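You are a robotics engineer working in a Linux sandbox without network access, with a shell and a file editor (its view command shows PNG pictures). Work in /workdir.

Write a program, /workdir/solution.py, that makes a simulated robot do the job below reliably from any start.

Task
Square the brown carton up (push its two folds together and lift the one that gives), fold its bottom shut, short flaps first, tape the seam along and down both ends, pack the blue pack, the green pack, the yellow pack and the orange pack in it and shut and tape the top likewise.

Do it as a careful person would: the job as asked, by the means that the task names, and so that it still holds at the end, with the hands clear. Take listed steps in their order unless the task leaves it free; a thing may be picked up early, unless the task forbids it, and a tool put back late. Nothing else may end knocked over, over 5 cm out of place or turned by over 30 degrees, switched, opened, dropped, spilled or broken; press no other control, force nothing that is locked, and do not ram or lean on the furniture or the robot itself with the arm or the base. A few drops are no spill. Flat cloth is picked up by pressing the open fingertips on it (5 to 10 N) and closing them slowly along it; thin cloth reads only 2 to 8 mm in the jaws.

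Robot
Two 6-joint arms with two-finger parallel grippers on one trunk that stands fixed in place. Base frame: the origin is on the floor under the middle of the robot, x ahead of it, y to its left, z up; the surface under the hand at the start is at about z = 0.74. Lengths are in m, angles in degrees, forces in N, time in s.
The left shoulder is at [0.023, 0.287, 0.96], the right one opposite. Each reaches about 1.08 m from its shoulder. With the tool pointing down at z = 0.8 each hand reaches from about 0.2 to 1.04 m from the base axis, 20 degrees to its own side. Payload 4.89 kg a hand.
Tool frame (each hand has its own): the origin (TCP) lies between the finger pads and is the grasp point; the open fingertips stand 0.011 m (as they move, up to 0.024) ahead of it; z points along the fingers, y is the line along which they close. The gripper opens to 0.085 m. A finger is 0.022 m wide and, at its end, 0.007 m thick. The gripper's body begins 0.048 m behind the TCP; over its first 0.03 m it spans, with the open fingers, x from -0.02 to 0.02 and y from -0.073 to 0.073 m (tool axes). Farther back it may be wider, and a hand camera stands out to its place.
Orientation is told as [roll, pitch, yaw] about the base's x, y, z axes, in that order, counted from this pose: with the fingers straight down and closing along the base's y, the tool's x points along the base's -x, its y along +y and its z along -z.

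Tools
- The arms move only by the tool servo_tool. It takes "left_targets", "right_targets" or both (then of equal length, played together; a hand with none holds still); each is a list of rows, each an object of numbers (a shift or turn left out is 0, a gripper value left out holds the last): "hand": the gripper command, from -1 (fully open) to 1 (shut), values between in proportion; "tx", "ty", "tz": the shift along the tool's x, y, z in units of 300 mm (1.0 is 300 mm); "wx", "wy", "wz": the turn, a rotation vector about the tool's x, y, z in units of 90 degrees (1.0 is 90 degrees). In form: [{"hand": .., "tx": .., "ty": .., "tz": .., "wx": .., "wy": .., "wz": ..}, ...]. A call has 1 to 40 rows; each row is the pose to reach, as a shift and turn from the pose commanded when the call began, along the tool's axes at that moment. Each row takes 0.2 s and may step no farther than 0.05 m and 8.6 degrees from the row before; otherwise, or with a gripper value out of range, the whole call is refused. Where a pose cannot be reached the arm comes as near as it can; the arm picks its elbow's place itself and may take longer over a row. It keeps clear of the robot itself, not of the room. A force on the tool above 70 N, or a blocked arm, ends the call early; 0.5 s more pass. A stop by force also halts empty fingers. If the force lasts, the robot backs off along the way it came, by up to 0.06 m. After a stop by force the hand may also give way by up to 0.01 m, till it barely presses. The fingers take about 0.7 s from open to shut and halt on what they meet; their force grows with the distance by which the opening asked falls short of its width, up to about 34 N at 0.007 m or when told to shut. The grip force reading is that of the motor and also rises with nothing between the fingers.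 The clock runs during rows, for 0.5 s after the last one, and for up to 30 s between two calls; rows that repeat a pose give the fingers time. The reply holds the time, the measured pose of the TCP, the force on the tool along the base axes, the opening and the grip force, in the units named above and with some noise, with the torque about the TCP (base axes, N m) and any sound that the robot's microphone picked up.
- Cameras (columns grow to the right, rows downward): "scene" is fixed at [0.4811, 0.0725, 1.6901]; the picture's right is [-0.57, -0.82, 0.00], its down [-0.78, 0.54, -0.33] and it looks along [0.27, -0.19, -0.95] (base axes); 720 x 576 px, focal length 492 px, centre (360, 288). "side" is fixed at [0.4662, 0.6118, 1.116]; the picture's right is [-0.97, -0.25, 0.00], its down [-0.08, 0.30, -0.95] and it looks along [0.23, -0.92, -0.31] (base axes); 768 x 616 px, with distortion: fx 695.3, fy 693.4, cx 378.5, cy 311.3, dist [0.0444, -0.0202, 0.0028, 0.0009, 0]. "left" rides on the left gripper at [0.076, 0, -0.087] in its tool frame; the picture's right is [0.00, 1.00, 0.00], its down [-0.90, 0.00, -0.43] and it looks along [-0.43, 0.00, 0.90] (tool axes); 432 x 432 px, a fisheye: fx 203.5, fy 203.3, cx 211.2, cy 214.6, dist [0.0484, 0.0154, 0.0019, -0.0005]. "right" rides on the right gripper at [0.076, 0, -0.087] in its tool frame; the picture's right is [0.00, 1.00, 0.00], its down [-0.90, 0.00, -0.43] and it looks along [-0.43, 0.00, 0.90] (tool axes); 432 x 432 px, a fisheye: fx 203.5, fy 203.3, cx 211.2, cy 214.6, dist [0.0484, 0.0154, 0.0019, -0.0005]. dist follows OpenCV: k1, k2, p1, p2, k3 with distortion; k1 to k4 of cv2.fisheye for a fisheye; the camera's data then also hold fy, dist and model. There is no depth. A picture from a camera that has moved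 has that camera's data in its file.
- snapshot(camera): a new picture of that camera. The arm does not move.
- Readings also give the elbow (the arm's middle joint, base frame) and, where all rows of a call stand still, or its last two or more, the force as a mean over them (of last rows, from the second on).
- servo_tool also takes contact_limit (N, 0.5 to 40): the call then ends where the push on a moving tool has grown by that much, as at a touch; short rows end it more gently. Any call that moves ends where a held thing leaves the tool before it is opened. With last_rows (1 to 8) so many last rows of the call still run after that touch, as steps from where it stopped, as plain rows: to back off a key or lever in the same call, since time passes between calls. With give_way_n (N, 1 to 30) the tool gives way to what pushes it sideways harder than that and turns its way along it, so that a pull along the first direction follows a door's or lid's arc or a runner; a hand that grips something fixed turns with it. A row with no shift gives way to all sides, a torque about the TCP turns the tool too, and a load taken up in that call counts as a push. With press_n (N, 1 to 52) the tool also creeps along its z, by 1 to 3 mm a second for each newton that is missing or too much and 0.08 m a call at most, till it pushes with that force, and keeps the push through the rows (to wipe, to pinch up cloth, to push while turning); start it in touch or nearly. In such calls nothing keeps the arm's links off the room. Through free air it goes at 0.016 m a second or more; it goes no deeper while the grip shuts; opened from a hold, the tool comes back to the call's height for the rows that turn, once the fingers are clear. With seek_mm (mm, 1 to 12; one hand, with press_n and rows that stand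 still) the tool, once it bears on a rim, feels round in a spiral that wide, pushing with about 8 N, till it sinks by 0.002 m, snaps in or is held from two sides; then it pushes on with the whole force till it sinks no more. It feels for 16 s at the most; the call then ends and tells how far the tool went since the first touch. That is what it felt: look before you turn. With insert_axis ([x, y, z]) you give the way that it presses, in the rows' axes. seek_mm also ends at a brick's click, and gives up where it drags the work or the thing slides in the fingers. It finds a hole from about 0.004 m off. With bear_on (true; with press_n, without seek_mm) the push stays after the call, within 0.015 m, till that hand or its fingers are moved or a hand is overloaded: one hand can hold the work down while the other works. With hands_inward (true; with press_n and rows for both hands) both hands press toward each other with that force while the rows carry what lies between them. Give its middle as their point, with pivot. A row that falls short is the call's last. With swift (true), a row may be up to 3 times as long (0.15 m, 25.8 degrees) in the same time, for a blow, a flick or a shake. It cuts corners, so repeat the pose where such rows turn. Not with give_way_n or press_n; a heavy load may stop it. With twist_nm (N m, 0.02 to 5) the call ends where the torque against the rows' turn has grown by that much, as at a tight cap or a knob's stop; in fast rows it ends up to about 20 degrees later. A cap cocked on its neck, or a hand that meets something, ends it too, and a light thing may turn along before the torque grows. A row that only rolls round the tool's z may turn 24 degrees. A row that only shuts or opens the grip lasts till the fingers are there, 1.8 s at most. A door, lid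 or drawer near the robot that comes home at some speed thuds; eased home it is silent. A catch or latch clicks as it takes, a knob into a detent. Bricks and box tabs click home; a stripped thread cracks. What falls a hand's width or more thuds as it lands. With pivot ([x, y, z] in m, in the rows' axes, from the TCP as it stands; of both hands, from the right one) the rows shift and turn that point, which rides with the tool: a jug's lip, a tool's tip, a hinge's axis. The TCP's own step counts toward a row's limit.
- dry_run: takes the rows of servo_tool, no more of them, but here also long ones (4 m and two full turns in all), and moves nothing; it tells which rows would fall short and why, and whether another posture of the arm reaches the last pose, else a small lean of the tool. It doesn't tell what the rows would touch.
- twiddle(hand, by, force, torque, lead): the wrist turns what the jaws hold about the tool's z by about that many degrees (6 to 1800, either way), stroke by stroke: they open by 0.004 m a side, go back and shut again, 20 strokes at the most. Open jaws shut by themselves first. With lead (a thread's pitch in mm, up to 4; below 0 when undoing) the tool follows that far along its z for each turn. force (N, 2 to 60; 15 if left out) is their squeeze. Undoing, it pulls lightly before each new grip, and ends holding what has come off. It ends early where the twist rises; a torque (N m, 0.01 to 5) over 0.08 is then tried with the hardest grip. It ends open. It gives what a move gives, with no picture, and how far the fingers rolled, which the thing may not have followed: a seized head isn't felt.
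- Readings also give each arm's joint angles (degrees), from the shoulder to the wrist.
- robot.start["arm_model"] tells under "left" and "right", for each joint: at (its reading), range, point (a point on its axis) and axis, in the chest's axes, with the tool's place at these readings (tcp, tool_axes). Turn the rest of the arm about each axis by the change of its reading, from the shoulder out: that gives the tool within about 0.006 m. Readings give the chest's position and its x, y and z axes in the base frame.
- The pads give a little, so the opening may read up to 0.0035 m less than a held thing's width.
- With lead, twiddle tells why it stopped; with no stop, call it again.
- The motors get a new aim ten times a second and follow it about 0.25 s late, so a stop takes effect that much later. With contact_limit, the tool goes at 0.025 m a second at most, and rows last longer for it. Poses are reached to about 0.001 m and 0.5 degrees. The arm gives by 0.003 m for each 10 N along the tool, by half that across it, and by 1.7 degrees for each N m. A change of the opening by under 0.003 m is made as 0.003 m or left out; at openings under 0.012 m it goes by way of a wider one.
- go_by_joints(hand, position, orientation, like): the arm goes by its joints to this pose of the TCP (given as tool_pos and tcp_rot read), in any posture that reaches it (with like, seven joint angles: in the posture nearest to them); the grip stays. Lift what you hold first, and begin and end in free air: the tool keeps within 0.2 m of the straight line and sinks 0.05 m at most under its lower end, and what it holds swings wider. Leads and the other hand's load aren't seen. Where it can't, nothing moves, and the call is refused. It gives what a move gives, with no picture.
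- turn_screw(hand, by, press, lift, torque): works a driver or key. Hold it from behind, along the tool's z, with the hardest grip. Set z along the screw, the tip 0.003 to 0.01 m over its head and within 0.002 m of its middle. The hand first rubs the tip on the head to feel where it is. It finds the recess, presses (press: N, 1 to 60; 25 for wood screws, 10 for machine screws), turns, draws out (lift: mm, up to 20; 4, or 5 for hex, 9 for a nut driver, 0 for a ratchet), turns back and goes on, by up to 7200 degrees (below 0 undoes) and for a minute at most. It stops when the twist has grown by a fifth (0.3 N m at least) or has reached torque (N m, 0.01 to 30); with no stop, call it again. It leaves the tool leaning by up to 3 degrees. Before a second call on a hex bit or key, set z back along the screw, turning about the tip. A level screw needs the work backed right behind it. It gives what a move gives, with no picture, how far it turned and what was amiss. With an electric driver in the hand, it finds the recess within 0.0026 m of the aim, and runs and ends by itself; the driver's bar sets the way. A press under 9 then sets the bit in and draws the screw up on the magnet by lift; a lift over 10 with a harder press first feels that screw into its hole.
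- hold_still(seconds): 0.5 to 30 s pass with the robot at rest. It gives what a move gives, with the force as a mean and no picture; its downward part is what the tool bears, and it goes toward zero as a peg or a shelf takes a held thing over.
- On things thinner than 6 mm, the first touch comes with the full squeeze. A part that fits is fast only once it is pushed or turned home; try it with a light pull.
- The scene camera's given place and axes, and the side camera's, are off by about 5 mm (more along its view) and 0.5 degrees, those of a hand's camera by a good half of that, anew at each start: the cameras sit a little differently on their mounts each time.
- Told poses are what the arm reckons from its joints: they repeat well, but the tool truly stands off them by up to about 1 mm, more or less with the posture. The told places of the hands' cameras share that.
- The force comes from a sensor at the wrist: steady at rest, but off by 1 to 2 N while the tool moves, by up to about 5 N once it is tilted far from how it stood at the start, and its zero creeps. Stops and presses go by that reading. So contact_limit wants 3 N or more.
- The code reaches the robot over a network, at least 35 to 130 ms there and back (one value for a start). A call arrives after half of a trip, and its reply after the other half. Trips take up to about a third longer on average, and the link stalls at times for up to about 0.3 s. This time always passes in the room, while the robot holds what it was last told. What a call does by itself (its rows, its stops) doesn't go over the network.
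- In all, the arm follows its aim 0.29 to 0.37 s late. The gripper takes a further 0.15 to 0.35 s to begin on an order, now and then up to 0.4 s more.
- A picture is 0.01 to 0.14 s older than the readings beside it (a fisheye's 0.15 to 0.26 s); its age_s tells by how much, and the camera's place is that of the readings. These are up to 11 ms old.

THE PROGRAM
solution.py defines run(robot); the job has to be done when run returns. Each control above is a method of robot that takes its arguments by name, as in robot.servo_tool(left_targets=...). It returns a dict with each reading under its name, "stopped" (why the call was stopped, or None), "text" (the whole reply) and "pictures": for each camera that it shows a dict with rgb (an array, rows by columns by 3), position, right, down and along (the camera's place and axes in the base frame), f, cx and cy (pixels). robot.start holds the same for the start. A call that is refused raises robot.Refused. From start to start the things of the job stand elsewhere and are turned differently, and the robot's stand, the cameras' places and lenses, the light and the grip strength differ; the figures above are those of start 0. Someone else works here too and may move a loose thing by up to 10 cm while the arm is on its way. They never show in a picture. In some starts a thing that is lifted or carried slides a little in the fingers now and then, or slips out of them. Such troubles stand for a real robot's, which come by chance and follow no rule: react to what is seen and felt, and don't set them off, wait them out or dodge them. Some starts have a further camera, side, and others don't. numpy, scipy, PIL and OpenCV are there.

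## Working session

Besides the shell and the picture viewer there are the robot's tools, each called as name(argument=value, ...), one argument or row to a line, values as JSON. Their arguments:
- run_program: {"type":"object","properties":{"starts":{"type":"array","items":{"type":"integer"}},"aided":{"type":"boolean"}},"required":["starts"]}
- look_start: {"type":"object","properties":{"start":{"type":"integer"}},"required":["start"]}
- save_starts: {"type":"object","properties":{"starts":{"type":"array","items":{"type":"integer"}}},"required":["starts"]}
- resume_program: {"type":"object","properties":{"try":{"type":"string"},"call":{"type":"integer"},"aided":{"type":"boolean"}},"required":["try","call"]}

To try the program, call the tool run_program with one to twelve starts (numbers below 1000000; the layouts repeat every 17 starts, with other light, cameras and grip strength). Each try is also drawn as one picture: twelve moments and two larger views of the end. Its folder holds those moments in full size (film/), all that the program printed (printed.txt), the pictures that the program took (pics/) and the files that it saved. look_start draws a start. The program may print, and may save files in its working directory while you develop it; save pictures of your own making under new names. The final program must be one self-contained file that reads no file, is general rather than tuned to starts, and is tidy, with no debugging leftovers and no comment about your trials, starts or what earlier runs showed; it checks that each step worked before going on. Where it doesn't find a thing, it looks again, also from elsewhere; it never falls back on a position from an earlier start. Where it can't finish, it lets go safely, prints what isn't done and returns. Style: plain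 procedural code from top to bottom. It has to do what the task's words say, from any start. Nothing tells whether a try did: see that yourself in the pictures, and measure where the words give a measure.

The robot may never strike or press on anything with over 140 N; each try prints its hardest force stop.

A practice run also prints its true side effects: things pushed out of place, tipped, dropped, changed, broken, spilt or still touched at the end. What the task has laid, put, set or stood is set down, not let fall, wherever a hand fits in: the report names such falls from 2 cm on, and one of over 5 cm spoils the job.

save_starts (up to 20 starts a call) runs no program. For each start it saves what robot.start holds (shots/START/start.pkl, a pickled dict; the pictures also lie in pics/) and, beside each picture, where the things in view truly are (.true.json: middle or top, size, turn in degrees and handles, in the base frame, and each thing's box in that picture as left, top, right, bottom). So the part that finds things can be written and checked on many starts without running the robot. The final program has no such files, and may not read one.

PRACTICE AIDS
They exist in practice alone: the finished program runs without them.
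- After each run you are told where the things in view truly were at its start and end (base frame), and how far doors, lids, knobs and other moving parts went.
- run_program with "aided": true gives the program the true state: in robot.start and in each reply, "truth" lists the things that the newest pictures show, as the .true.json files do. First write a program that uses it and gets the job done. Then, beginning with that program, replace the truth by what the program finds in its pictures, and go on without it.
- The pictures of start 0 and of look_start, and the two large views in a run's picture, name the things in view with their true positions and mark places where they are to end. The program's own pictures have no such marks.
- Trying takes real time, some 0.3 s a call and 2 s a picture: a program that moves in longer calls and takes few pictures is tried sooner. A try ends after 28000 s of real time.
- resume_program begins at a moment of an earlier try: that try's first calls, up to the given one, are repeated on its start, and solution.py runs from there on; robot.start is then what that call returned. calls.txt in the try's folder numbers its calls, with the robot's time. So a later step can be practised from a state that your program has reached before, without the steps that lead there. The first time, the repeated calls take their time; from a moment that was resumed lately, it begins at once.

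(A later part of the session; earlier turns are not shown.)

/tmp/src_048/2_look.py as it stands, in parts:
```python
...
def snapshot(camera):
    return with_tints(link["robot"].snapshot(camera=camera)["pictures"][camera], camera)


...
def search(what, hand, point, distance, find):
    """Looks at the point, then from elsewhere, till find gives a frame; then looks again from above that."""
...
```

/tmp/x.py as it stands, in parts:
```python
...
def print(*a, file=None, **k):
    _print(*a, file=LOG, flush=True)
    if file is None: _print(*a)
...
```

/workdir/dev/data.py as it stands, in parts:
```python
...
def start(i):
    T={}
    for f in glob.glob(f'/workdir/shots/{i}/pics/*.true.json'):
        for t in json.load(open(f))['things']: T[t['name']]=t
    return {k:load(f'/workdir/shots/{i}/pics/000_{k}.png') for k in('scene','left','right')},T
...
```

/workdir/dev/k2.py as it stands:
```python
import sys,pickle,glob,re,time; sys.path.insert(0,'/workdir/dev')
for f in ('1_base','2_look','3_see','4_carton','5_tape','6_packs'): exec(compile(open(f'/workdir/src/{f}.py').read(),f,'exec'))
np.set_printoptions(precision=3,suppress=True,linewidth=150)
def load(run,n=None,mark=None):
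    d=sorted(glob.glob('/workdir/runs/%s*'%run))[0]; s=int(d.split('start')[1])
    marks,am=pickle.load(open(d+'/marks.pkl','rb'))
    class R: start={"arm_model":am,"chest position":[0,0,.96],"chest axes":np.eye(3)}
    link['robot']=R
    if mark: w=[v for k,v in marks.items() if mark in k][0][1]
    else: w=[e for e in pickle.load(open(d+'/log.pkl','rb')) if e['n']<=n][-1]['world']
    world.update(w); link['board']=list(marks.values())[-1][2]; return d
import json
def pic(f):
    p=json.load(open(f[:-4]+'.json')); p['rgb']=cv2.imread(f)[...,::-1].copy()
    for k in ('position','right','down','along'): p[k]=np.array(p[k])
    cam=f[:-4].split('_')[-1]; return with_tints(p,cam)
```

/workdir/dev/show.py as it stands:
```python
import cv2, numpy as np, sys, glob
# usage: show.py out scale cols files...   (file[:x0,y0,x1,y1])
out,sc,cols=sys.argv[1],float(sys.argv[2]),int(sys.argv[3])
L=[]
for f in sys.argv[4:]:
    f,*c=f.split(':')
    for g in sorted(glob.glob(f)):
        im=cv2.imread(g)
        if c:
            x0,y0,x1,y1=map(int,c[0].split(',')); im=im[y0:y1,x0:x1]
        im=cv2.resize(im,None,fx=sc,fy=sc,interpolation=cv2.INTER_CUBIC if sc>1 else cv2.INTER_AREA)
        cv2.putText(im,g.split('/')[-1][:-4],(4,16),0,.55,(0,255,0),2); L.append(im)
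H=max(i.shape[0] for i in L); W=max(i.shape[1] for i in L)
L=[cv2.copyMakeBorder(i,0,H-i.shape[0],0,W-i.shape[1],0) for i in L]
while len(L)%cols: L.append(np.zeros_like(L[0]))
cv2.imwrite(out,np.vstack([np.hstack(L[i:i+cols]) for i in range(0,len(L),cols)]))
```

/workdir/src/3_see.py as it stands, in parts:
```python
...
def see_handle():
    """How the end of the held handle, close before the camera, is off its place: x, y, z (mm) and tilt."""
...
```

View /workdir/runs/050_start112/film.png

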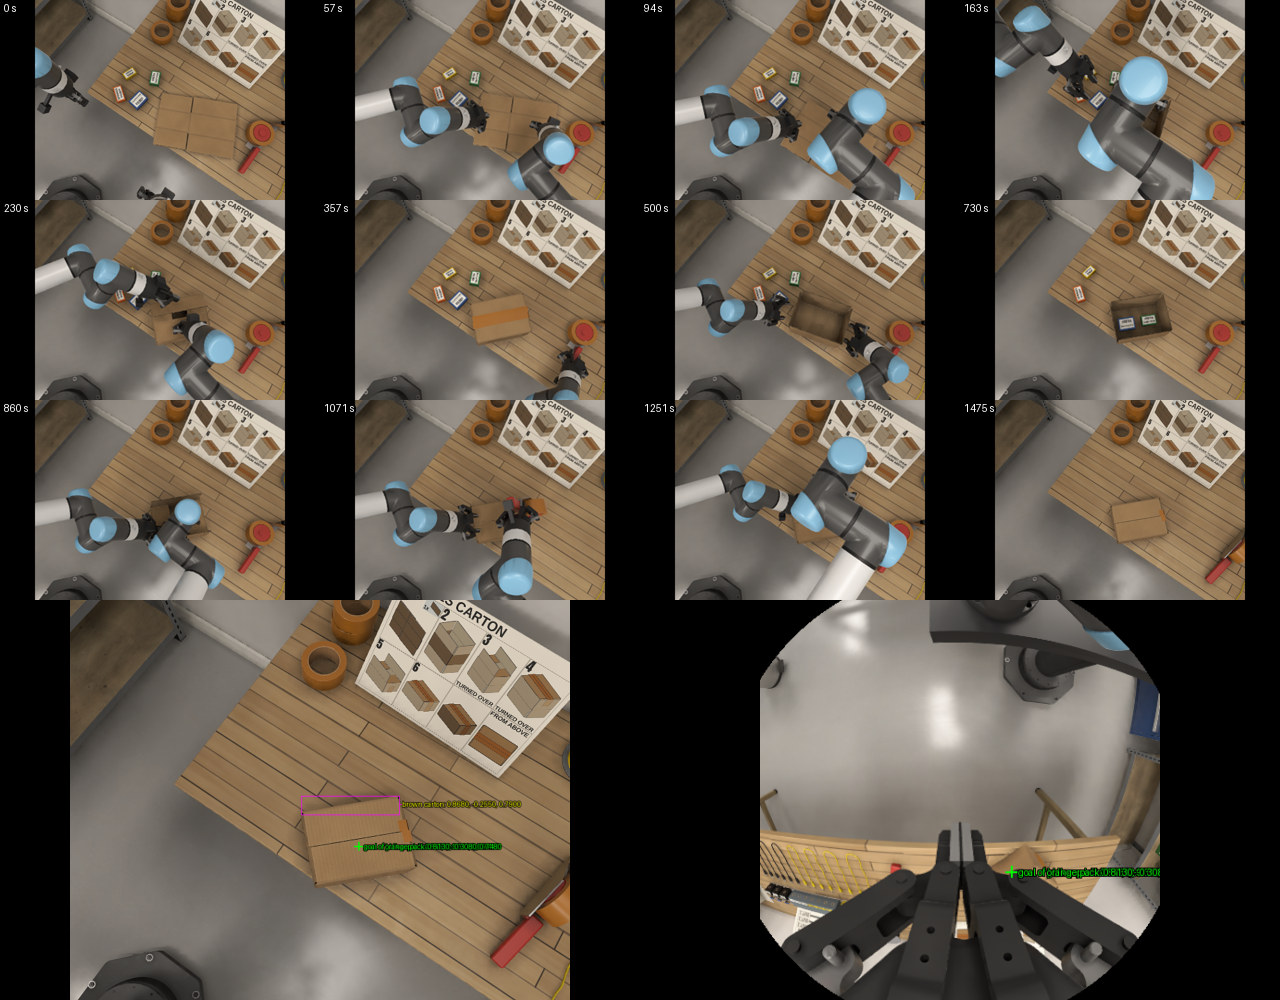

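```bash
cd /workdir && sed -n 436,467p runs/050_start112/moves.txt | cut -c1-330 | sed 's/ l \[[^]]*\] F\[[^]]*\] g[0-9.]* / /'; echo ------; sed -n 515,533p runs/050_start112/moves.txt | cut -c1-330 | sed 's/ l \[[^]]*\] F\[[^]]*\] g[0-9.]* / /'; echo -----BOTTOM; sed -n 128,150p runs/050_start112/moves.txt | cut -c1-330 | sed 's/ l \[[^]]*\] F\[[^]]*\] g[0-9.]* / /'
```

```text
378 t895 fold_flaps:1102 shut_and_tape:1495 attempt:1486 | r [0.789, -0.3332, 0.8654] F[-0.6, 2.9, 13.0] g0.0000 
379 t897 fold_flaps:1104 shut_and_tape:1495 attempt:1486 | r [0.789, -0.3332, 0.8654] F[-1.5, 2.9, 13.6] g0.0000 
380 t898 bear:370 fold_flaps:1105 shut_and_tape:1495 | r [0.789, -0.3332, 0.8654] F[-1.0, 2.5, 13.3] g0.0000 
381 t899 bear:370 fold_flaps:1105 shut_and_tape:1495 | r [0.789, -0.3332, 0.8654] F[-0.8, 2.1, 13.3] g0.0000 
382 t900 bear:370 fold_flaps:1105 shut_and_tape:1495 | r [0.789, -0.3332, 0.8654] F[-0.3, 2.6, 13.4] g0.0000 
383 t902 rise:340 fold_flaps:1106 shut_and_tape:1495 | r [0.7879, -0.3334, 0.981] F[-0.2, 0.4, -0.6] g0.0000 
384 t902 bear:370 fold_flaps:1107 shut_and_tape:1495 | r [0.7878, -0.334, 0.9814] F[-0.7, 0.1, -0.6] g0.0000 
385 t903 bear:370 fold_flaps:1107 shut_and_tape:1495 | r [0.7877, -0.334, 0.9814] F[-0.4, 0.1, -0.6] g0.0000 
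386 t906 travel:328 look_at:449 search:458 | r [0.8475, -0.3043, 1.0842] F[-0.5, 0.2, 0.0] g0.0000 
   >> 387 carton closed 0.58 [ 0.8076 -0.3056] -45.9 | moved -2.0 4.2 h0.9 | err -5.4 3.3 h-0.2  {'leftT': 90.0, 'frontT': 90.3, 'backT': 90.3, 'leftB': 89.7, 'frontB': 90.0, 'backB': 90.0, 'rightT': 90.0, 'rightB': 89.7}
388 t909 travel:328 look_at:449 search:458 | r [0.9445, -0.6386, 0.9849] F[0.2, 0.3, -0.3] g0.0000 
   >> 389 gun (array([ 0.9342, -0.6393]), -5) 
390 t912 grip:305 close_on_handle:1118 lift_gun:1144 | r [0.9438, -0.6395, 0.9847] F[0.1, 0.8, -0.4] g0.0653 
391 t915 travel:328 come_down:335 close_on_handle:1119 | r [0.8673, -0.6495, 1.0006] F[2.1, 0.6, -2.5] g0.0653 
392 t916 come_down:336 close_on_handle:1119 lift_gun:1144 | r [0.8677, -0.6497, 0.8324] F[1.3, 0.8, -1.9] g0.0653 
393 t920 close_on_handle:1120 lift_gun:1144 take_gun:1177 | r [0.8677, -0.6498, 0.7725] F[1.7, 0.9, -1.7] g0.0653 
394 t922 grip:305 close_on_handle:1122 lift_gun:1144 | r [0.8674, -0.6502, 0.7723] F[1.8, 1.0, -2.0] g0.0221 
   >> 395 handle [-7.7  3.7  5.4  0.7] (array([ 1.6,  0.3, -0.4]), 0) roller [469. -87. -22.]
396 t923 lift_gun:1153 take_gun:1177 shut_and_tape:1497 | r [0.8677, -0.6495, 0.8014] F[1.0, 1.0, -6.6] g0.0221 
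397 t925 rise:340 lift_gun:1154 take_gun:1177 | r [0.8679, -0.6501, 0.9696] F[1.3, 0.8, -6.4] g0.0221 
   >> 398 handle [-7.8  3.5  5.8  1.1] (array([ 2. ,  1.1, -0.4]), 1) roller [469. -85. 173.]
399 t931 travel:328 lay_strip:1243 shut_and_tape:1498 | r [0.9423, -0.4472, 1.0994] F[0.5, 0.0, -5.8] g0.0221 
   >> 400 handle [-7.8  3.4  5.8  0.9] (array([ 2.8,  0.6, -0.5]), 91) roller [163.   4.  98.]
401 t933 roll:1212 lay_strip:1244 shut_and_tape:1498 | r [0.9278, -0.4325, 0.9976] F[0.0, 0.4, -4.9] g0.0221 
   >> 402 handle [-7.8  3.4  5.8  0.7] (array([ 1.8,  1.2, -0.2]), 90) roller [143.   1.  -3.]
403 t934 roll:1212 lay_strip:1245 shut_and_tape:1498 | r [0.9242, -0.4293, 0.9973] F[0.9, 0.0, -5.3] g0.0221 
   >> 404 handle [-7.8  3.4  5.7  0.6] (array([ 2.5,  1.7, -0.5]), 90) roller [138.   1.  -4.]
405 t937 roll:1212 lay_strip:1247 shut_and_tape:1498 | r [0.9106, -0.4153, 0.9983] F[3.7, -3.4, -5.0] g0.0221  heard: rip
406 t938 bear:370 lay_strip:1248 shut_and_tape:1498 | r [0.9096, -0.414, 0.9988] F[4.2, -4.3, -5.0] g0.0221 
   >> 407 handle [-7.7  1.9  5.9  0.4] (array([ 2.8,  1.7, -0.1]), 90) roller [128.   1.  -5.]
408 t945 roll:1212 stroke:1217 lay_strip:1251 | r [0.8383, -0.3406, 1.0563] F[2.5, -1.0, 8.6] g0.0221  heard: snap, rip, rip, rip
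Trying to shut and tape its top: the tape does not follow the roller.
------
456 t1041 come_down:336 close_on_handle:1119 lift_gun:1144 | r [0.8687, -0.6458, 0.8318] F[1.5, 0.5, -1.7] g0.0657 
457 t1044 close_on_handle:1120 lift_gun:1144 take_gun:1177 | r [0.8691, -0.6461, 0.7726] F[1.7, 0.7, -1.9] g0.0657 
458 t1046 grip:305 close_on_handle:1122 lift_gun:1144 | r [0.8684, -0.646, 0.7723] F[1.8, -0.4, -2.0] g0.0221 
   >> 459 handle [-8.2  3.8  5.5  0.6] (array([ 1.6,  0.8, -0.7]), 0) roller [464. -71. -22.]
460 t1048 lift_gun:1153 take_gun:1177 shut_and_tape:1497 | r [0.8683, -0.6458, 0.802] F[1.3, 0.7, -6.2] g0.0221 
461 t1050 rise:340 lift_gun:1154 take_gun:1177 | r [0.8689, -0.6448, 0.9697] F[1.2, 0.9, -6.4] g0.0221 
   >> 462 handle [-8.3  3.6  6.   1.3] (array([ 1.1,  0.5, -0.7]), 1) roller [464. -70. 173.]
463 t1056 travel:328 lay_strip:1243 shut_and_tape:1498 | r [0.9408, -0.4538, 1.0986] F[-0.1, 0.0, -5.2] g0.0221 
   >> 464 handle [-8.3  3.5  5.9  0.8] (array([ 1.9,  0.8, -0.7]), 90) roller [163.   2.  98.]
465 t1058 roll:1212 lay_strip:1244 shut_and_tape:1498 | r [0.9272, -0.4394, 0.9962] F[-0.2, 0.4, -4.8] g0.0221 
   >> 466 handle [-8.3  3.5  5.9  1. ] (array([ 2.4,  1. , -0.6]), 90) roller [142.   0.  -5.]
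467 t1060 roll:1212 lay_strip:1245 shut_and_tape:1498 | r [0.9237, -0.4361, 0.9963] F[0.3, 0.1, -5.7] g0.0221 
   >> 468 handle [-8.3  3.5  5.9  0.9] (array([ 1.5,  0.9, -0. ]), 90) roller [138.  -2.  -4.]
469 t1062 roll:1212 lay_strip:1247 shut_and_tape:1498 | r [0.9102, -0.4212, 0.9965] F[2.8, -2.5, -5.1] g0.0221 
470 t1063 bear:370 lay_strip:1248 shut_and_tape:1498 | r [0.9082, -0.4197, 0.9962] F[3.9, -3.4, -4.9] g0.0221  heard: rip
471 t1064 bear:370 lay_strip:1248 shut_and_tape:1498 | r [0.9074, -0.4183, 0.997] F[4.8, -4.0, -4.7] g0.0221 
   >> 472 handle [-8.2  1.9  6.   0.6] (array([ 1.9,  2. , -0.9]), 90) roller [125.   3.  -5.]
473 t1071 roll:1212 stroke:1217 lay_strip:1251 | r [0.8372, -0.3431, 1.0559] F[2.9, -0.9, 9.3] g0.0224  heard: snap, rip, rip, rip
Trying to shut and tape its top: the tape does not follow the roller.
-----BOTTOM
   >> 115 tape 0.0
116 t248 travel:328 look_at:449 search:458 | r [0.9425, -0.6401, 0.987] F[-0.1, 1.1, 0.0] g0.0000 
   >> 117 gun (array([ 0.9355, -0.6417]), -5) 
118 t250 grip:305 close_on_handle:1118 lift_gun:1144 | r [0.9426, -0.6402, 0.9865] F[0.2, 0.5, -0.5] g0.0657 
119 t254 travel:328 come_down:335 close_on_handle:1119 | r [0.871, -0.652, 0.9994] F[1.6, 0.9, -2.2] g0.0657 
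120 t257 come_down:336 close_on_handle:1119 lift_gun:1144 | r [0.8698, -0.6515, 0.8314] F[1.2, 0.8, -2.1] g0.0657 
121 t260 close_on_handle:1120 lift_gun:1144 take_gun:1177 | r [0.8688, -0.6508, 0.7714] F[1.9, 0.9, -1.6] g0.0657 
122 t262 grip:305 close_on_handle:1122 lift_gun:1144 | r [0.8697, -0.6509, 0.7715] F[2.2, 0.2, -0.1] g0.0221 
   >> 123 handle [-9.5  3.4  5.5 -0.3] (array([0.2, 1. , 0.5]), 0) roller [472. -83. -95.]
124 t264 lift_gun:1153 take_gun:1177 shut_and_tape:1497 | r [0.8693, -0.6518, 0.8013] F[1.2, 1.1, -6.6] g0.0221 
125 t266 rise:340 lift_gun:1154 take_gun:1177 | r [0.8698, -0.6516, 0.9693] F[1.7, 0.9, -6.9] g0.0221 
   >> 126 handle [-9.5  3.5  5.8  1.3] (array([0.1, 0.6, 0.6]), 0) roller [473. -84. 103.]
127 t272 travel:328 lay_strip:1243 shut_and_tape:1498 | r [0.9386, -0.4482, 1.1716] F[0.2, 0.2, -5.8] g0.0221 
   >> 128 handle [-9.6  3.3  5.5  0.1] (array([-0.1,  1.3,  1.3]), 90) roller [165.  -2. 100.]
129 t274 roll:1212 lay_strip:1244 shut_and_tape:1498 | r [0.9254, -0.4337, 1.0674] F[0.1, 0.9, -4.9] g0.0221 
   >> 130 handle [-9.6  3.3  5.5  0. ] (array([0.5, 1.8, 0.9]), 90) roller [145.  -0.  -5.]
131 t276 roll:1212 lay_strip:1245 shut_and_tape:1498 | r [0.922, -0.4305, 1.0678] F[0.4, 0.5, -5.8] g0.0221 
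   >> 132 handle [-9.6  3.3  5.5  0.1] (array([-0.1,  0.8,  0.7]), 90) roller [138.  -1.  -3.]
133 t278 roll:1212 lay_strip:1247 shut_and_tape:1498 | r [0.908, -0.4166, 1.0681] F[4.2, -3.9, -4.8] g0.0221 
   >> 134 handle [-9.5  2.   5.9  0.2] (array([-0.2,  1.4,  0.6]), 90) roller [127.  -1.  -4.]
135 t285 roll:1212 stroke:1217 lay_strip:1251 | r [0.8375, -0.3438, 1.1282] F[3.0, -1.1, 10.5] g0.0224  heard: rip, rip
136 t286 bear:370 lay_strip:1256 shut_and_tape:1498 | r [0.8372, -0.3435, 1.1287] F[2.3, -0.8, 5.9] g0.0224 
137 t287 bear:370 lay_strip:1256 shut_and_tape:1498 | r [0.8376, -0.3436, 1.1301] F[1.8, -0.2, 0.4] g0.0224 
```

```bash
cd /workdir; grep -c "heard" runs/04[0-7]*/moves.txt | head -0; for f in runs/0[345]*/moves.txt; do grep -H "stroke" $f | grep snap | cut -c1-60,200-330; done
```

```text
runs/050_start112/moves.txt:408 t945 roll:1212 stroke:1217 lip, rip, rip
runs/050_start112/moves.txt:473 t1071 roll:1212 stroke:1217 rip, rip, rip
runs/050_start112/moves.txt:535 t1195 roll:1212 stroke:1217 rip, rip
runs/050_start112/moves.txt:600 t1322 roll:1212 stroke:1217 rip, rip, rip
runs/050_start112/moves.txt:663 t1448 roll:1212 stroke:1217 rip, rip
```

```bash
cd /workdir && grep -E "stroke|lay_strip:124[78]|handle.*roller \[1[0-3]" runs/050_start112/moves.txt | sed -n '20,200p' | grep -v "lay_strip:125[6-9]\|lay_strip:126" | sed 's/ l \[[^]]*\] F\[[^]]*\] g[0-9.]* / /' | cut -c1-200 | tail -32; ls runs/050_start112/pics | grep png | tr '\n' ' ' | tail -c 1300
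```

```text
471 t1064 bear:370 lay_strip:1248 shut_and_tape:1498 | r [0.9074, -0.4183, 0.997] F[4.8, -4.0, -4.7] g0.0221 
   >> 472 handle [-8.2  1.9  6.   0.6] (array([ 1.9,  2. , -0.9]), 90) roller [125.   3.  -5.]
473 t1071 roll:1212 stroke:1217 lay_strip:1251 | r [0.8372, -0.3431, 1.0559] F[2.9, -0.9, 9.3] g0.0224  heard: snap, rip, rip, rip
   >> 531 handle [-8.2  3.3  5.   0.6] (array([ 2.4,  1.2, -0.5]), 90) roller [138.   2.  -6.]
532 t1187 roll:1212 lay_strip:1247 shut_and_tape:1498 | r [0.9115, -0.4204, 0.9961] F[3.1, -2.5, -4.4] g0.0221 
533 t1188 bear:370 lay_strip:1248 shut_and_tape:1498 | r [0.9096, -0.4187, 0.9959] F[3.8, -3.7, -4.5] g0.0221  heard: rip
   >> 534 handle [-8.1  1.9  5.3  0.4] (array([ 1.7,  2.1, -1. ]), 90) roller [125.   2.  -6.]
535 t1195 roll:1212 stroke:1217 lay_strip:1251 | r [0.8406, -0.3442, 1.0556] F[2.0, -1.4, 9.2] g0.0224  heard: snap, rip, rip
   >> 596 handle [-5.8  3.3  6.7  0.9] (array([4.8, 1.1, 0.2]), 90) roller [136.  -2.  -5.]
597 t1314 roll:1212 lay_strip:1247 shut_and_tape:1498 | r [0.911, -0.4213, 0.9992] F[2.4, -2.5, -5.0] g0.0221 
598 t1315 bear:370 lay_strip:1248 shut_and_tape:1498 | r [0.9081, -0.419, 0.9993] F[4.3, -4.0, -5.0] g0.0221  heard: rip
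   >> 599 handle [-5.7  2.1  6.7  0.1] (array([ 4.2,  1.8, -0.5]), 90) roller [124.   0.  -5.]
600 t1322 roll:1212 stroke:1217 lay_strip:1251 | r [0.8383, -0.3433, 1.0583] F[2.1, -1.0, 9.2] g0.0224  heard: snap, rip, rip, rip
659 t1438 roll:1212 lay_strip:1247 shut_and_tape:1498 | r [0.9109, -0.4216, 0.9964] F[2.1, -2.9, -4.7] g0.0221 
660 t1439 bear:370 lay_strip:1248 shut_and_tape:1498 | r [0.9088, -0.4195, 0.9964] F[3.0, -3.6, -4.6] g0.0221  heard: rip
661 t1440 bear:370 lay_strip:1248 shut_and_tape:1498 | r [0.9083, -0.4183, 0.9964] F[3.4, -4.2, -5.1] g0.0221 
   >> 662 handle [-8.9  1.7  4.6 -0. ] (array([ 1.3,  2.2, -0.6]), 90) roller [125.   0.  -5.]
663 t1448 roll:1212 stroke:1217 lay_strip:1251 | r [0.8387, -0.344, 1.0551] F[1.3, -0.8, 8.6] g0.0221  heard: snap, rip, rip
.png 163_right.png 165_right.png 170_right.png 172_right.png 186_right.png 189_right.png 191_right.png 195_right.png 197_right.png 199_right.png 201_right.png 203_right.png 205_right.png 207_right.png 210_right.png 216_right.png 223_right.png 225_right.png 227_right.png 231_left.png 234_right.png 245_right.png 255_right.png 257_right.png 267_right.png 268_right.png 278_right.png 282_left.png 287_right.png 302_right.png 306_left.png 311_right.png 321_left.png 326_right.png 341_right.png 344_left.png 350_right.png 359_left.png 365_right.png 380_right.png 383_left.png 388_right.png 404_right.png 407_right.png 441_right.png 444_right.png 450_right.png 453_right.png 455_right.png 457_right.png 459_right.png 462_right.png 470_right.png 479_right.png 508_right.png 510_right.png 516_right.png 519_right.png 521_right.png 523_right.png 525_right.png 529_right.png 538_right.png 547_right.png 573_right.png 575_right.png 581_right.png 584_right.png 586_right.png 588_right.png 590_right.png 594_right.png 601_right.png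 610_right.png 640_right.png 642_right.png 648_right.png 651_right.png 653_right.png 655_right.png 657_right.png 660_right.png 668_right.png 677_right.png 704_right.png 706_right.png 712_right.png 715_right.png 717_right.png 719_right.png 721_right.png 725_right.png 733_right.png 
```

```bash
cd /workdir && python3 - <<'E'
import glob,re,numpy as np
R=[]
for d in sorted(glob.glob('runs/0[45]*')):
    try: L=open(d+'/moves.txt').read().split('\n')
    except: continue
    out=[]
    for i,l in enumerate(L):
        m=re.search(r'handle \[(.*?)\] \(array\(\[(.*?)\]\), (\d+)\)',l)
        if m and 'grip:' in L[i-1] and 'close_on_handle' in L[i-1]+L[i-2] or (m and 'grip:' in L[i-1]):
            q=np.array(m[1].split(),float); t=np.array(m[2].split(','),float); out.append((q,t))
    if out:
        print(d[5:],' | '.join('read %5.1f %4.1f %4.1f true %5.1f'%(*q[:3],t[0]) for q,t in out[:3])); R.append((out[0][0][0],out[0][1][0],out[0][0][2]))
R=np.array(R); print(len(R),'true',R[:,1].mean(),R[:,1].std(),'err',(R[:,0]-R[:,1]).mean(),(R[:,0]-R[:,1]).std()); print(np.corrcoef(R[:,0]-R[:,1],R[:,2])[0,1],np.corrcoef(R[:,1],R[:,2])[0,1])
A=np.c_[R[:,0],R[:,2],np.ones(len(R))]; c=np.linalg.lstsq(A,R[:,1],rcond=None)[0]; print(c,(A@c-R[:,1]).std())
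E
awk '{print}' runs/049_start115/calls.txt | sed -n '352,420p' | tr '\n' ';' | sed 's/servo_tool/m/g; s/snapshot/S/g'
```

```text
042_start1 read   4.3 -0.2 -1.8 true   1.1 | read   4.9  0.6 -1.9 true   0.7 | read   5.4 -0.1 -2.9 true   1.2
042_start12 read  -0.3  0.2  0.9 true   2.1 | read  -1.5  0.3  2.9 true   1.0
042_start4 read  -4.2 -0.0  3.9 true   0.7 | read  -4.4  0.7  3.2 true   0.6
042_start5 read   1.7 -0.4 -0.2 true   2.9 | read  -0.3  0.0  0.6 true   0.9
042_start8 read   0.5  1.4  1.9 true  -2.1 | read   3.0 -0.1  1.6 true   0.5
043_start10 read  -0.1  0.1  1.2 true  -1.7 | read   0.3  1.0  1.3 true  -1.2
043_start11 read   1.9 -0.4  0.9 true   2.5 | read   2.1  0.1 -0.3 true   2.7
043_start13 read  -5.9  1.1  6.9 true  -2.3 | read  -5.9  1.3  5.6 true  -2.8
043_start14 read  -0.1  1.9 -0.7 true   0.5 | read  -1.5  1.5  0.0 true  -0.8
043_start15 read  -0.3  0.3  1.5 true   2.4
043_start16 read   2.8 -2.2  2.2 true   0.1
045_start15 read  -2.1  1.3  2.7 true   0.6
046_start17 read  -2.6 -2.0  1.3 true   0.8 | read  -1.4 -1.3  0.3 true   2.2 | read  -0.5 -2.2  0.6 true   2.4
046_start19 read   6.0 -3.4  0.4 true   4.9 | read   5.0 -3.6  0.6 true   4.6
046_start20 read   2.7 -2.4  1.1 true  -0.2 | read   4.6 -1.8  1.4 true   2.4
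046_start23 read   0.5  2.7 -1.7 true   2.1 | read   2.4  2.3 -1.9 true   4.1
046_start24 read   3.9 -0.9 -0.5 true   5.3 | read   4.3 -2.4 -0.1 true   5.1
046_start33 read  -2.6 -1.3  4.1 true   1.0 | read  -2.0 -2.0  3.5 true   1.2 | read  -1.3 -1.5  3.3 true   2.1
047_start18 read  -1.1 -0.7  3.7 true  -1.3 | read  -0.7 -0.6  2.8 true  -1.0
047_start21 read   1.2 -0.0  0.1 true   3.4 | read   0.9  0.3  0.6 true   3.5
047_start26 read   1.5 -3.5  5.2 true   1.1 | read   3.6 -3.5  3.4 true   4.3
047_start27 read   5.4 -1.0 -2.5 true   5.4 | read   6.8 -0.9 -2.9 true   7.7
047_start29 read  -1.1 -0.5  5.3 true  -2.3 | read   1.1 -0.8  3.3 true  -0.4
047_start32 read   4.6  2.3 -1.0 true  -1.4 | read   4.8  1.5 -1.3 true  -1.9
050_start108 read   2.5 -2.3 -0.8 true   5.8 | read   2.9 -1.4 -2.0 true   5.9
050_start112 read  -9.5  3.4  5.5 true   0.2 | read  -7.7  3.7  5.4 true   1.6 | read  -8.2  3.8  5.5 true   1.6
050_start115 read   0.2  0.7  1.3 true  -0.9 | read   0.4  1.4 -0.4 true  -1.0
27 true 1.137037037037037 2.344283535523072 err -0.7740740740740741 3.088040562076792
-0.38294809950896763 -0.563437801573963
[ 0.08475663 -0.45924858  1.80195007] 1.9269291680588199
352 796.2 s m;353 796.2 s S;354 797.9 s m;355 800.1 s m;356 800.1 s S;357 806.1 s m;358 806.1 s S;359 808.1 s m;360 808.2 s S;361 809.7 s m;362 809.8 s S;363 811.7 s m;364 812.7 s m;365 812.7 s S;366 819.9 s m;367 820.9 s m;368 820.9 s S;369 823.5 s m;370 823.6 s S;371 826.4 s m;372 828.4 s m;373 831.3 s m;374 833.2 s m;375 834.6 s m;376 835.5 s m;377 836.5 s m;378 837.4 s m;379 837.5 s S;380 840.5 s m;381 840.5 s S;382 843.9 s m;383 844.9 s m;384 845.8 s m;385 845.9 s S;386 849.0 s m;387 850.0 s m;388 850.0 s S;389 853.3 s m;390 853.3 s S;391 857.1 s m;392 857.2 s S;393 858.5 s m;394 859.5 s m;395 860.4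 s m;396 860.5 s S;397 862.9 s m;398 864.2 s m;399 866.6 s m;400 870.9 s m;401 875.0 s m;402 880.6 s m;403 880.6 s S;404 883.5 s m;405 885.7 s m;406 887.4 s m;407 890.0 s m;408 891.3 s m;409 892.5 s m;410 895.2 s m;411 899.6 s m;412 899.6 s S;413 901.1 s m;414 905.8 s m;415 907.0 s m;416 912.2 s m;417 913.2 s m;418 914.2 s m;419 915.1 s m;420 916.1 s m;
```

```bash
cd /workdir && ls runs/049_start115/pics | grep png | tr '\n' ' ' | tail -c 800; ls runs/049_start115/film; grep -h -A14 "roller \[-12[0-9]" runs/047_start26/moves.txt | tail -24 | sed 's/ l \[[^]]*\] F\[[^]]*\] g[0-9.]* / /' | cut -c1-170
```

```text
_left.png 270_left.png 286_right.png 289_left.png 294_left.png 310_right.png 313_left.png 318_left.png 333_right.png 336_left.png 342_left.png 357_right.png 360_right.png 394_right.png 396_right.png 402_right.png 405_right.png 407_right.png 409_right.png 411_right.png 414_right.png 418_right.png 420_right.png 429_right.png 431_right.png 435_right.png 438_right.png 440_right.png 442_right.png 446_right.png 454_right.png 463_right.png 490_right.png 492_right.png 499_right.png 502_right.png 504_right.png 506_right.png 508_right.png 512_right.png 516_right.png 519_right.png 531_right.png 534_right.png 538_right.png 541_right.png 543_right.png 545_right.png 549_right.png 551_right.png 553_right.png 555_right.png 557_right.png 563_right.png 570_right.png 572_right.png 574_right.png 577_left.png 00_0s.png
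01_32s.png
02_72s.png
03_120s.png
04_180s.png
05_253s.png
06_395s.png
07_531s.png
08_699s.png
09_820s.png
10_961s.png
11_1088s.png
421 t906 bear:369 lay_strip:1262 shut_and_tape:1497 | r [0.5058, 0.0063, 0.9779] F[-3.5, 6.4, -4.3] g0.0221 
   >> 422 handle [ 3.  -1.5  4.   0.6] (array([ 4.2,  0.8, -1.1]), 90) roller [-121.    2.   42.]
423 t908 roll:1211 stroke:1216 lay_strip:1263 | r [0.5055, 0.0063, 0.946] F[-3.6, 6.7, -2.9] g0.0221  heard: rip
   >> 424 handle [ 2.9 -1.4  4.   0.8] (array([ 4.4,  0.9, -1.6]), 90) roller [-121.    2.   10.]
425 t910 roll:1211 lay_strip:1265 shut_and_tape:1497 | r [0.5209, -0.0089, 0.9663] F[-3.6, 6.0, -3.5] g0.0221  heard: rip
   >> 426 handle [ 2.5 -1.6  3.5 -2.4] (array([ 4.6,  0.7, -0.9]), 90) roller [-121.   -0.    9.]
427 t912 roll:1211 lay_strip:1265 shut_and_tape:1497 | r [0.5321, -0.0197, 0.9768] F[-3.3, 5.2, -4.3] g0.0221 
   >> 428 handle [ 2.4 -1.6  3.4 -2.6] (array([ 4.4,  0.5, -1. ]), 90) roller [-121.    1.    8.]
429 t914 roll:1211 lay_strip:1265 shut_and_tape:1497 | r [0.5406, -0.0271, 0.9853] F[-3.6, 6.3, -4.4] g0.0221  heard: snap
   >> 430 handle [ 2.4 -1.6  3.4 -2.8] (array([ 4. ,  1. , -1.9]), 90) roller [-122.    3.   10.]
431 t917 roll:1211 lay_strip:1268 shut_and_tape:1497 | r [0.517, -0.0047, 0.9899] F[0.6, 2.2, -4.1] g0.0221 
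432 t918 lay_strip:1269 shut_and_tape:1497 attempt:1485 | r [0.517, -0.004, 1.0896] F[0.7, 3.0, -4.3] g0.0221 
433 t920 rise:339 shut_and_tape:1498 attempt:1485 | r [0.5174, -0.004, 1.0894] F[0.7, 3.1, -4.7] g0.0221 
434 t925 travel:327 park:347 shut_and_tape:1499 | r [0.5173, -0.0039, 1.0894] F[0.5, 2.4, -4.3] g0.0221 
== 434 put the tape gun back
435 t932 travel:327 put_gun_back:1160 return_gun:1192 | r [0.6544, -0.5567, 0.999] F[0.3, 2.0, -3.7] g0.0221 
   >> 436 handle [ 3.6 -2.   4.3  2.1] (array([ 4.3,  0.8, -1.1]), 1) roller [ 317. -118.  202.]
437 t935 put_gun_back:1162 return_gun:1192 attempt:1485 | r [0.6511, -0.5578, 0.7957] F[0.7, 1.9, -4.4] g0.0221 
438 t937 put_gun_back:1163 return_gun:1192 attempt:1485 | r [0.6515, -0.5586, 0.7723] F[0.0, 1.0, -2.7] g0.0221 stopped in row 9 (right hand): the force on the tool chang
439 t939 grip:304 put_gun_back:1165 return_gun:1192 | r [0.6515, -0.5585, 0.7723] F[-0.1, 1.4, 0.5] g0.0605 
440 t941 rise:339 put_gun_back:1166 return_gun:1192 | r [0.6513, -0.5577, 1.0003] F[-0.5, 2.2, -0.4] g0.0605 
441 t944 travel:327 look_at:448 search:457 | r [0.7499, -0.5179, 0.9818] F[-0.8, -0.3, 0.3] g0.0605 
   >> 442 gun (array([ 0.7048, -0.516 ]), 28) -0.2 -5.0 h1.3
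443 t947 travel:327 look_at:448 search:457 | r [0.7458, -0.171, 1.0852] F[-0.3, 0.5, 0.8] g0.0605 
```

```bash
cd /workdir && P=runs/049_start115/pics; python3 dev/show.py /tmp/a.png 0.75 4 $P/435_right.png $P/438_right.png $P/440_right.png $P/442_right.png $P/446_right.png $P/454_right.png $P/463_right.png $P/490_right.png $P/551_right.png $P/553_right.png $P/574_right.png $P/577_left.png; python3 - <<'E'
exec(open('/workdir/dev/k2.py').read())
d=load('050_start115',mark='shut and tape its top')
for n in (402,405,407,409,411,414,418,420,429,431,435,438,440,442,446,549,551,553,555,557):
    p=pic('/workdir/runs/049_start115/pics/%d_right.png'%n); snapshot=lambda c:p
    print(n,see_handle().round(1),p['position'].round(3) if 0 else '')
E
```

```text
402 [ 0.5 -0.3  1.5 -0.7] 
405 [ 0.4 -0.2  1.5  0. ] 
407 [ 0.3 -0.4  1.5  0.1] 
409 [ 0.3 -0.4  1.6  0.2] 
411 [ 0.3 -0.4  1.5 -0.2] 
414 [ 0.3 -0.6  1.6 -0.2] 
418 [ 0.1 -0.4  1.2 -2.4] 
420 [ 0.  -0.3  1.3 -2.4] 
429 [-0.1 -0.4  1.4 -1.5] 
431 [-0.1 -0.4  1.5 -1.1] 
435 [-0.1 -0.3  1.3 -1.8] 
438 [ 0.1 -0.3  1.4 -1.4] 
440 [ 0.1 -0.1  1.6 -0.5] 
442 [ 0.3  0.1  1.7 -0.1] 
446 [0.3 0.6 1.6 0.2] 
549 [0.9 1.4 1.1 1.2] 
551 [0.7 1.6 1.  0.3] 
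553 [0.9 1.4 1.2 1.6] 
555 [0.7 1.4 1.  0.4] 
557 [0.6 1.3 1.  0.1] 
```

View /tmp/a.png

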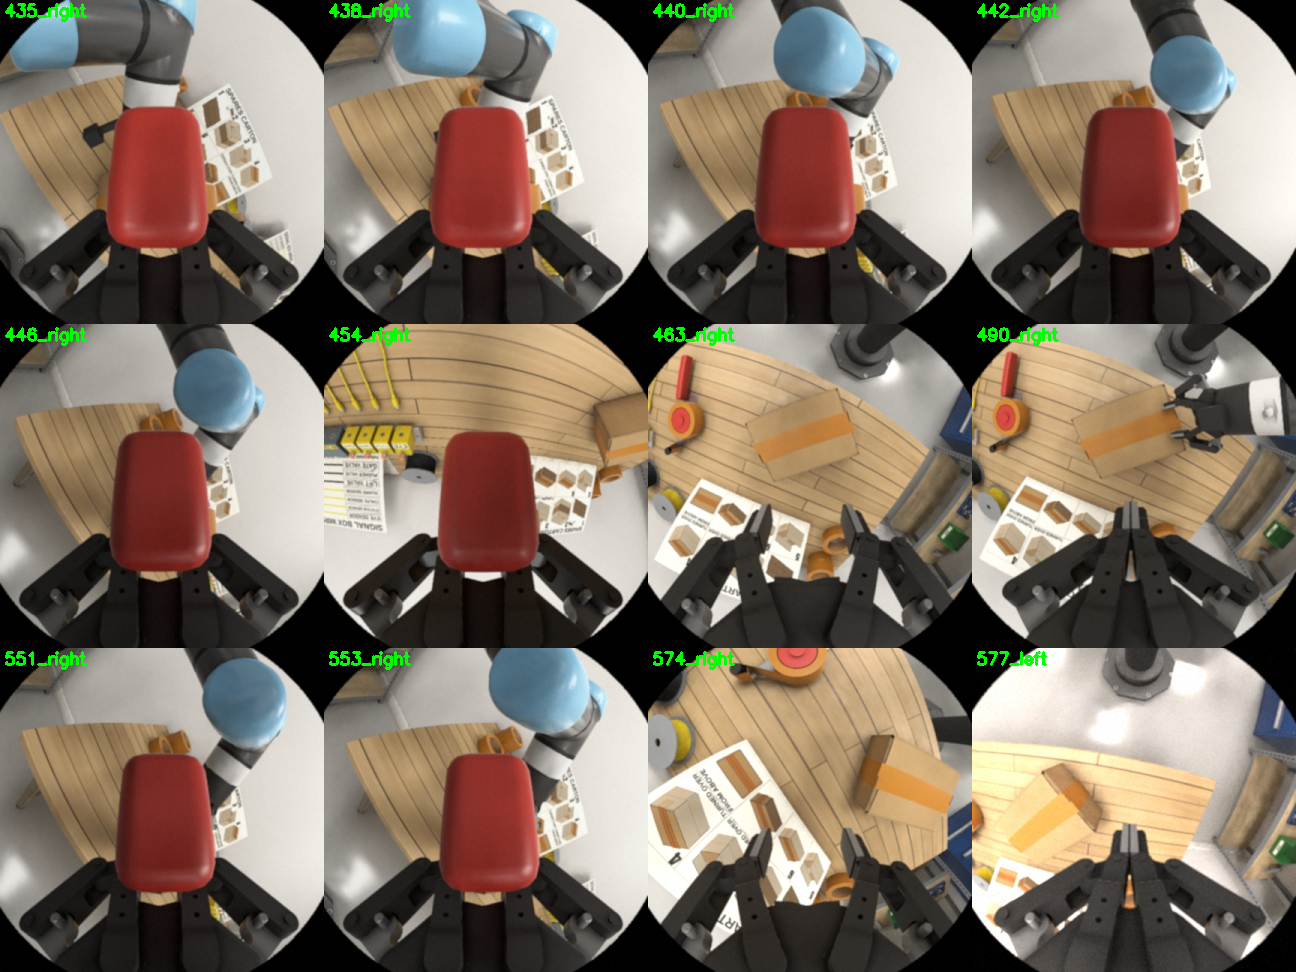

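```bash
cd /workdir && cat > solution.py <<'E'
def run(robot):
    print(robot.start["text"][:900])
    for c in ("left", "right", "scene"):
        robot.snapshot(camera=c)
E
```

```text
(no output)
```

resume_program(
  try="049_start115",
  call=397,
  aided=true,
)

```text
start 115: the program ran to its end; ended at 863 s after 3 calls; force stops 0; side effects: pk carton front top is still touched; pk gun is still touched; picture: runs/051_start115/film.png
truly, at the start (base frame, m): brown carton middle [0.726, -0.105, 0.742], turned -90.0 degrees; blue pack middle [0.626, 0.149, 0.757], turned -49.0 degrees; brown carton inside top [0.684, -0.105, 0.818], turned -90.0 degrees; green pack middle [0.889, 0.072, 0.755], turned -158.0 degrees; yellow pack middle [0.805, 0.134, 0.753], turned 123.0 degrees; orange pack middle [0.726, 0.104, 0.754], turned 85.0 degrees; brown carton back bottom flap middle [0.64, -0.255, 0.751], turned to 0.0 degrees (shut 90.0, open 0.0); brown carton right bottom flap middle [0.644, -0.285, 0.744], turned to -0.0 degrees (shut 90.0, open 0.0); brown carton back wall middle [0.726, -0.255, 0.751], turned to 178.0 degrees (shut 90.0, open 0.0); brown carton front bottom flap middle [0.64, -0.105, 0.742], turned to 0.0 degrees (shut 90.0, open 0.0); brown carton left bottom flap middle [0.644, -0.075, 0.748], turned to 0.0 degrees (shut 90.0, open 0.0); brown carton left wall middle [0.726, -0.075, 0.748], turned to 2.0 degrees (shut 90.0, open 0.0); brown carton back top flap middle [0.812, -0.255, 0.751], turned to 0.0 degrees (shut 90.0, open 0.0); brown carton front top flap middle [0.812, -0.105, 0.742], turned to 0.0 degrees (shut 90.0, open 0.0); brown carton left top flap middle [0.808, -0.075, 0.748], turned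 to 0.0 degrees (shut 90.0, open 0.0); red tape gun middle [0.76, -0.486, 0.769], turned 10.0 degrees
truly, at the end (base frame, m): brown carton middle [0.762, -0.066, 0.79], turned -45.0 degrees; blue pack middle [0.677, -0.086, 0.764], turned 135.0 degrees; brown carton inside top [0.708, -0.121, 0.748], turned -45.0 degrees; green pack middle [0.75, -0.16, 0.762], turned 134.0 degrees; yellow pack middle [0.748, -0.157, 0.79], turned 135.0 degrees; orange pack middle [0.679, -0.088, 0.795], turned -45.0 degrees; brown carton front top flap middle [0.735, -0.093, 0.838], turned to 90.3 degrees (shut 90.0, open 0.0); brown carton left top flap middle [0.663, -0.073, 0.834], turned to 90.0 degrees (shut 90.0, open 0.0); red tape gun middle [0.559, 0.026, 0.923], turned -44.0 degrees; brown carton left wall middle [0.635, -0.047, 0.79], turned to 87.5 degrees (shut 90.0, open 0.0); brown carton back top flap middle [0.685, -0.152, 0.838], turned to 90.2 degrees (shut 90.0, open 0.0); brown carton left bottom flap middle [0.663, -0.073, 0.745], turned to 89.7 degrees (shut 90.0, open 0.0); brown carton front bottom flap middle [0.735, -0.093, 0.742], turned to 90.0 degrees (shut 90.0, open 0.0); brown carton right top flap middle [0.757, -0.173, 0.834], turned to 90.0 degrees (shut 90.0, open 0.0); brown carton back bottom flap middle [0.685, -0.152, 0.742], turned to 90.0 degrees (shut 90.0, open 0.0); brown carton back wall middle [0.658, -0.179, 0.79], turned to 92.5 degrees (shut 90.0, open 0.0)
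truly, parts that move: brown carton back bottom flap turns from 90 (shut) to 0 (open) degrees: 0 at the start, 0 to 90.4 on the way, 90 at the end; brown carton right bottom flap turns from 90 (shut) to 0 (open) degrees: -0 at the start, -0 to 93.4 on the way, 89.7 at the end; brown carton back wall turns from 90 (shut) to 0 (open) degrees: 178 at the start, 45 to 178 on the way, 92.5 at the end; brown carton front bottom flap turns from 90 (shut) to 0 (open) degrees: 0 at the start, 0 to 90.3 on the way, 90 at the end; brown carton left bottom flap turns from 90 (shut) to 0 (open) degrees: 0 at the start, 0 to 93.2 on the way, 89.7 at the end; brown carton left wall turns from 90 (shut) to 0 (open) degrees: 2 at the start, 2 to 135.1 on the way, 87.5 at the end; brown carton back top flap turns from 90 (shut) to 0 (open) degrees: 0 at the start, -2.1 to 90.3 on the way, 90.2 at the end; brown carton front top flap turns from 90 (shut) to 0 (open) degrees: 0 at the start, -0.1 to 90.4 on the way, 90.3 at the end
time: 862.9
left_tool_pos: [0.7131, -0.0307, 0.8627]
left_tcp_rot: [-33.6, -19.8, -32.1]
left_wrist_force: [-2.6, 0.0, 12.3]
left_moment: [-0.17, 0.0, 0.17]
left_finger_gap: 0.0
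left_gripper_force: 35.4
left_joint angles: [13.7, 44.4, 0.0, 80.2, 131.5, 52.1, -22.1]
left_elbow: [0.3469, 0.343, 1.263]
right_tool_pos: [0.5121, 0.0686, 0.9434]
right_tcp_rot: [65.7, 22.6, -94.2]
right_wrist_force: [-1.6, -4.1, 0.0]
right_moment: [0.78, 1.13, 0.94]
right_finger_gap: 0.0218
right_gripper_force: 44.7
right_joint angles: [48.9, 38.6, 0.0, 112.8, 211.9, 129.3, 134.2]
right_elbow: [0.2292, -0.2158, 1.292]
right joints allow a turn about the tool's z of: [40.0, -300.0]
chest position: [-0.0002, -0.0001, 0.9602]
chest axes: [[1.0, 0.0, 0.0003], [0.0, 1.0, -0.0001], [-0.0003, 0.0001, 1.0]]
```

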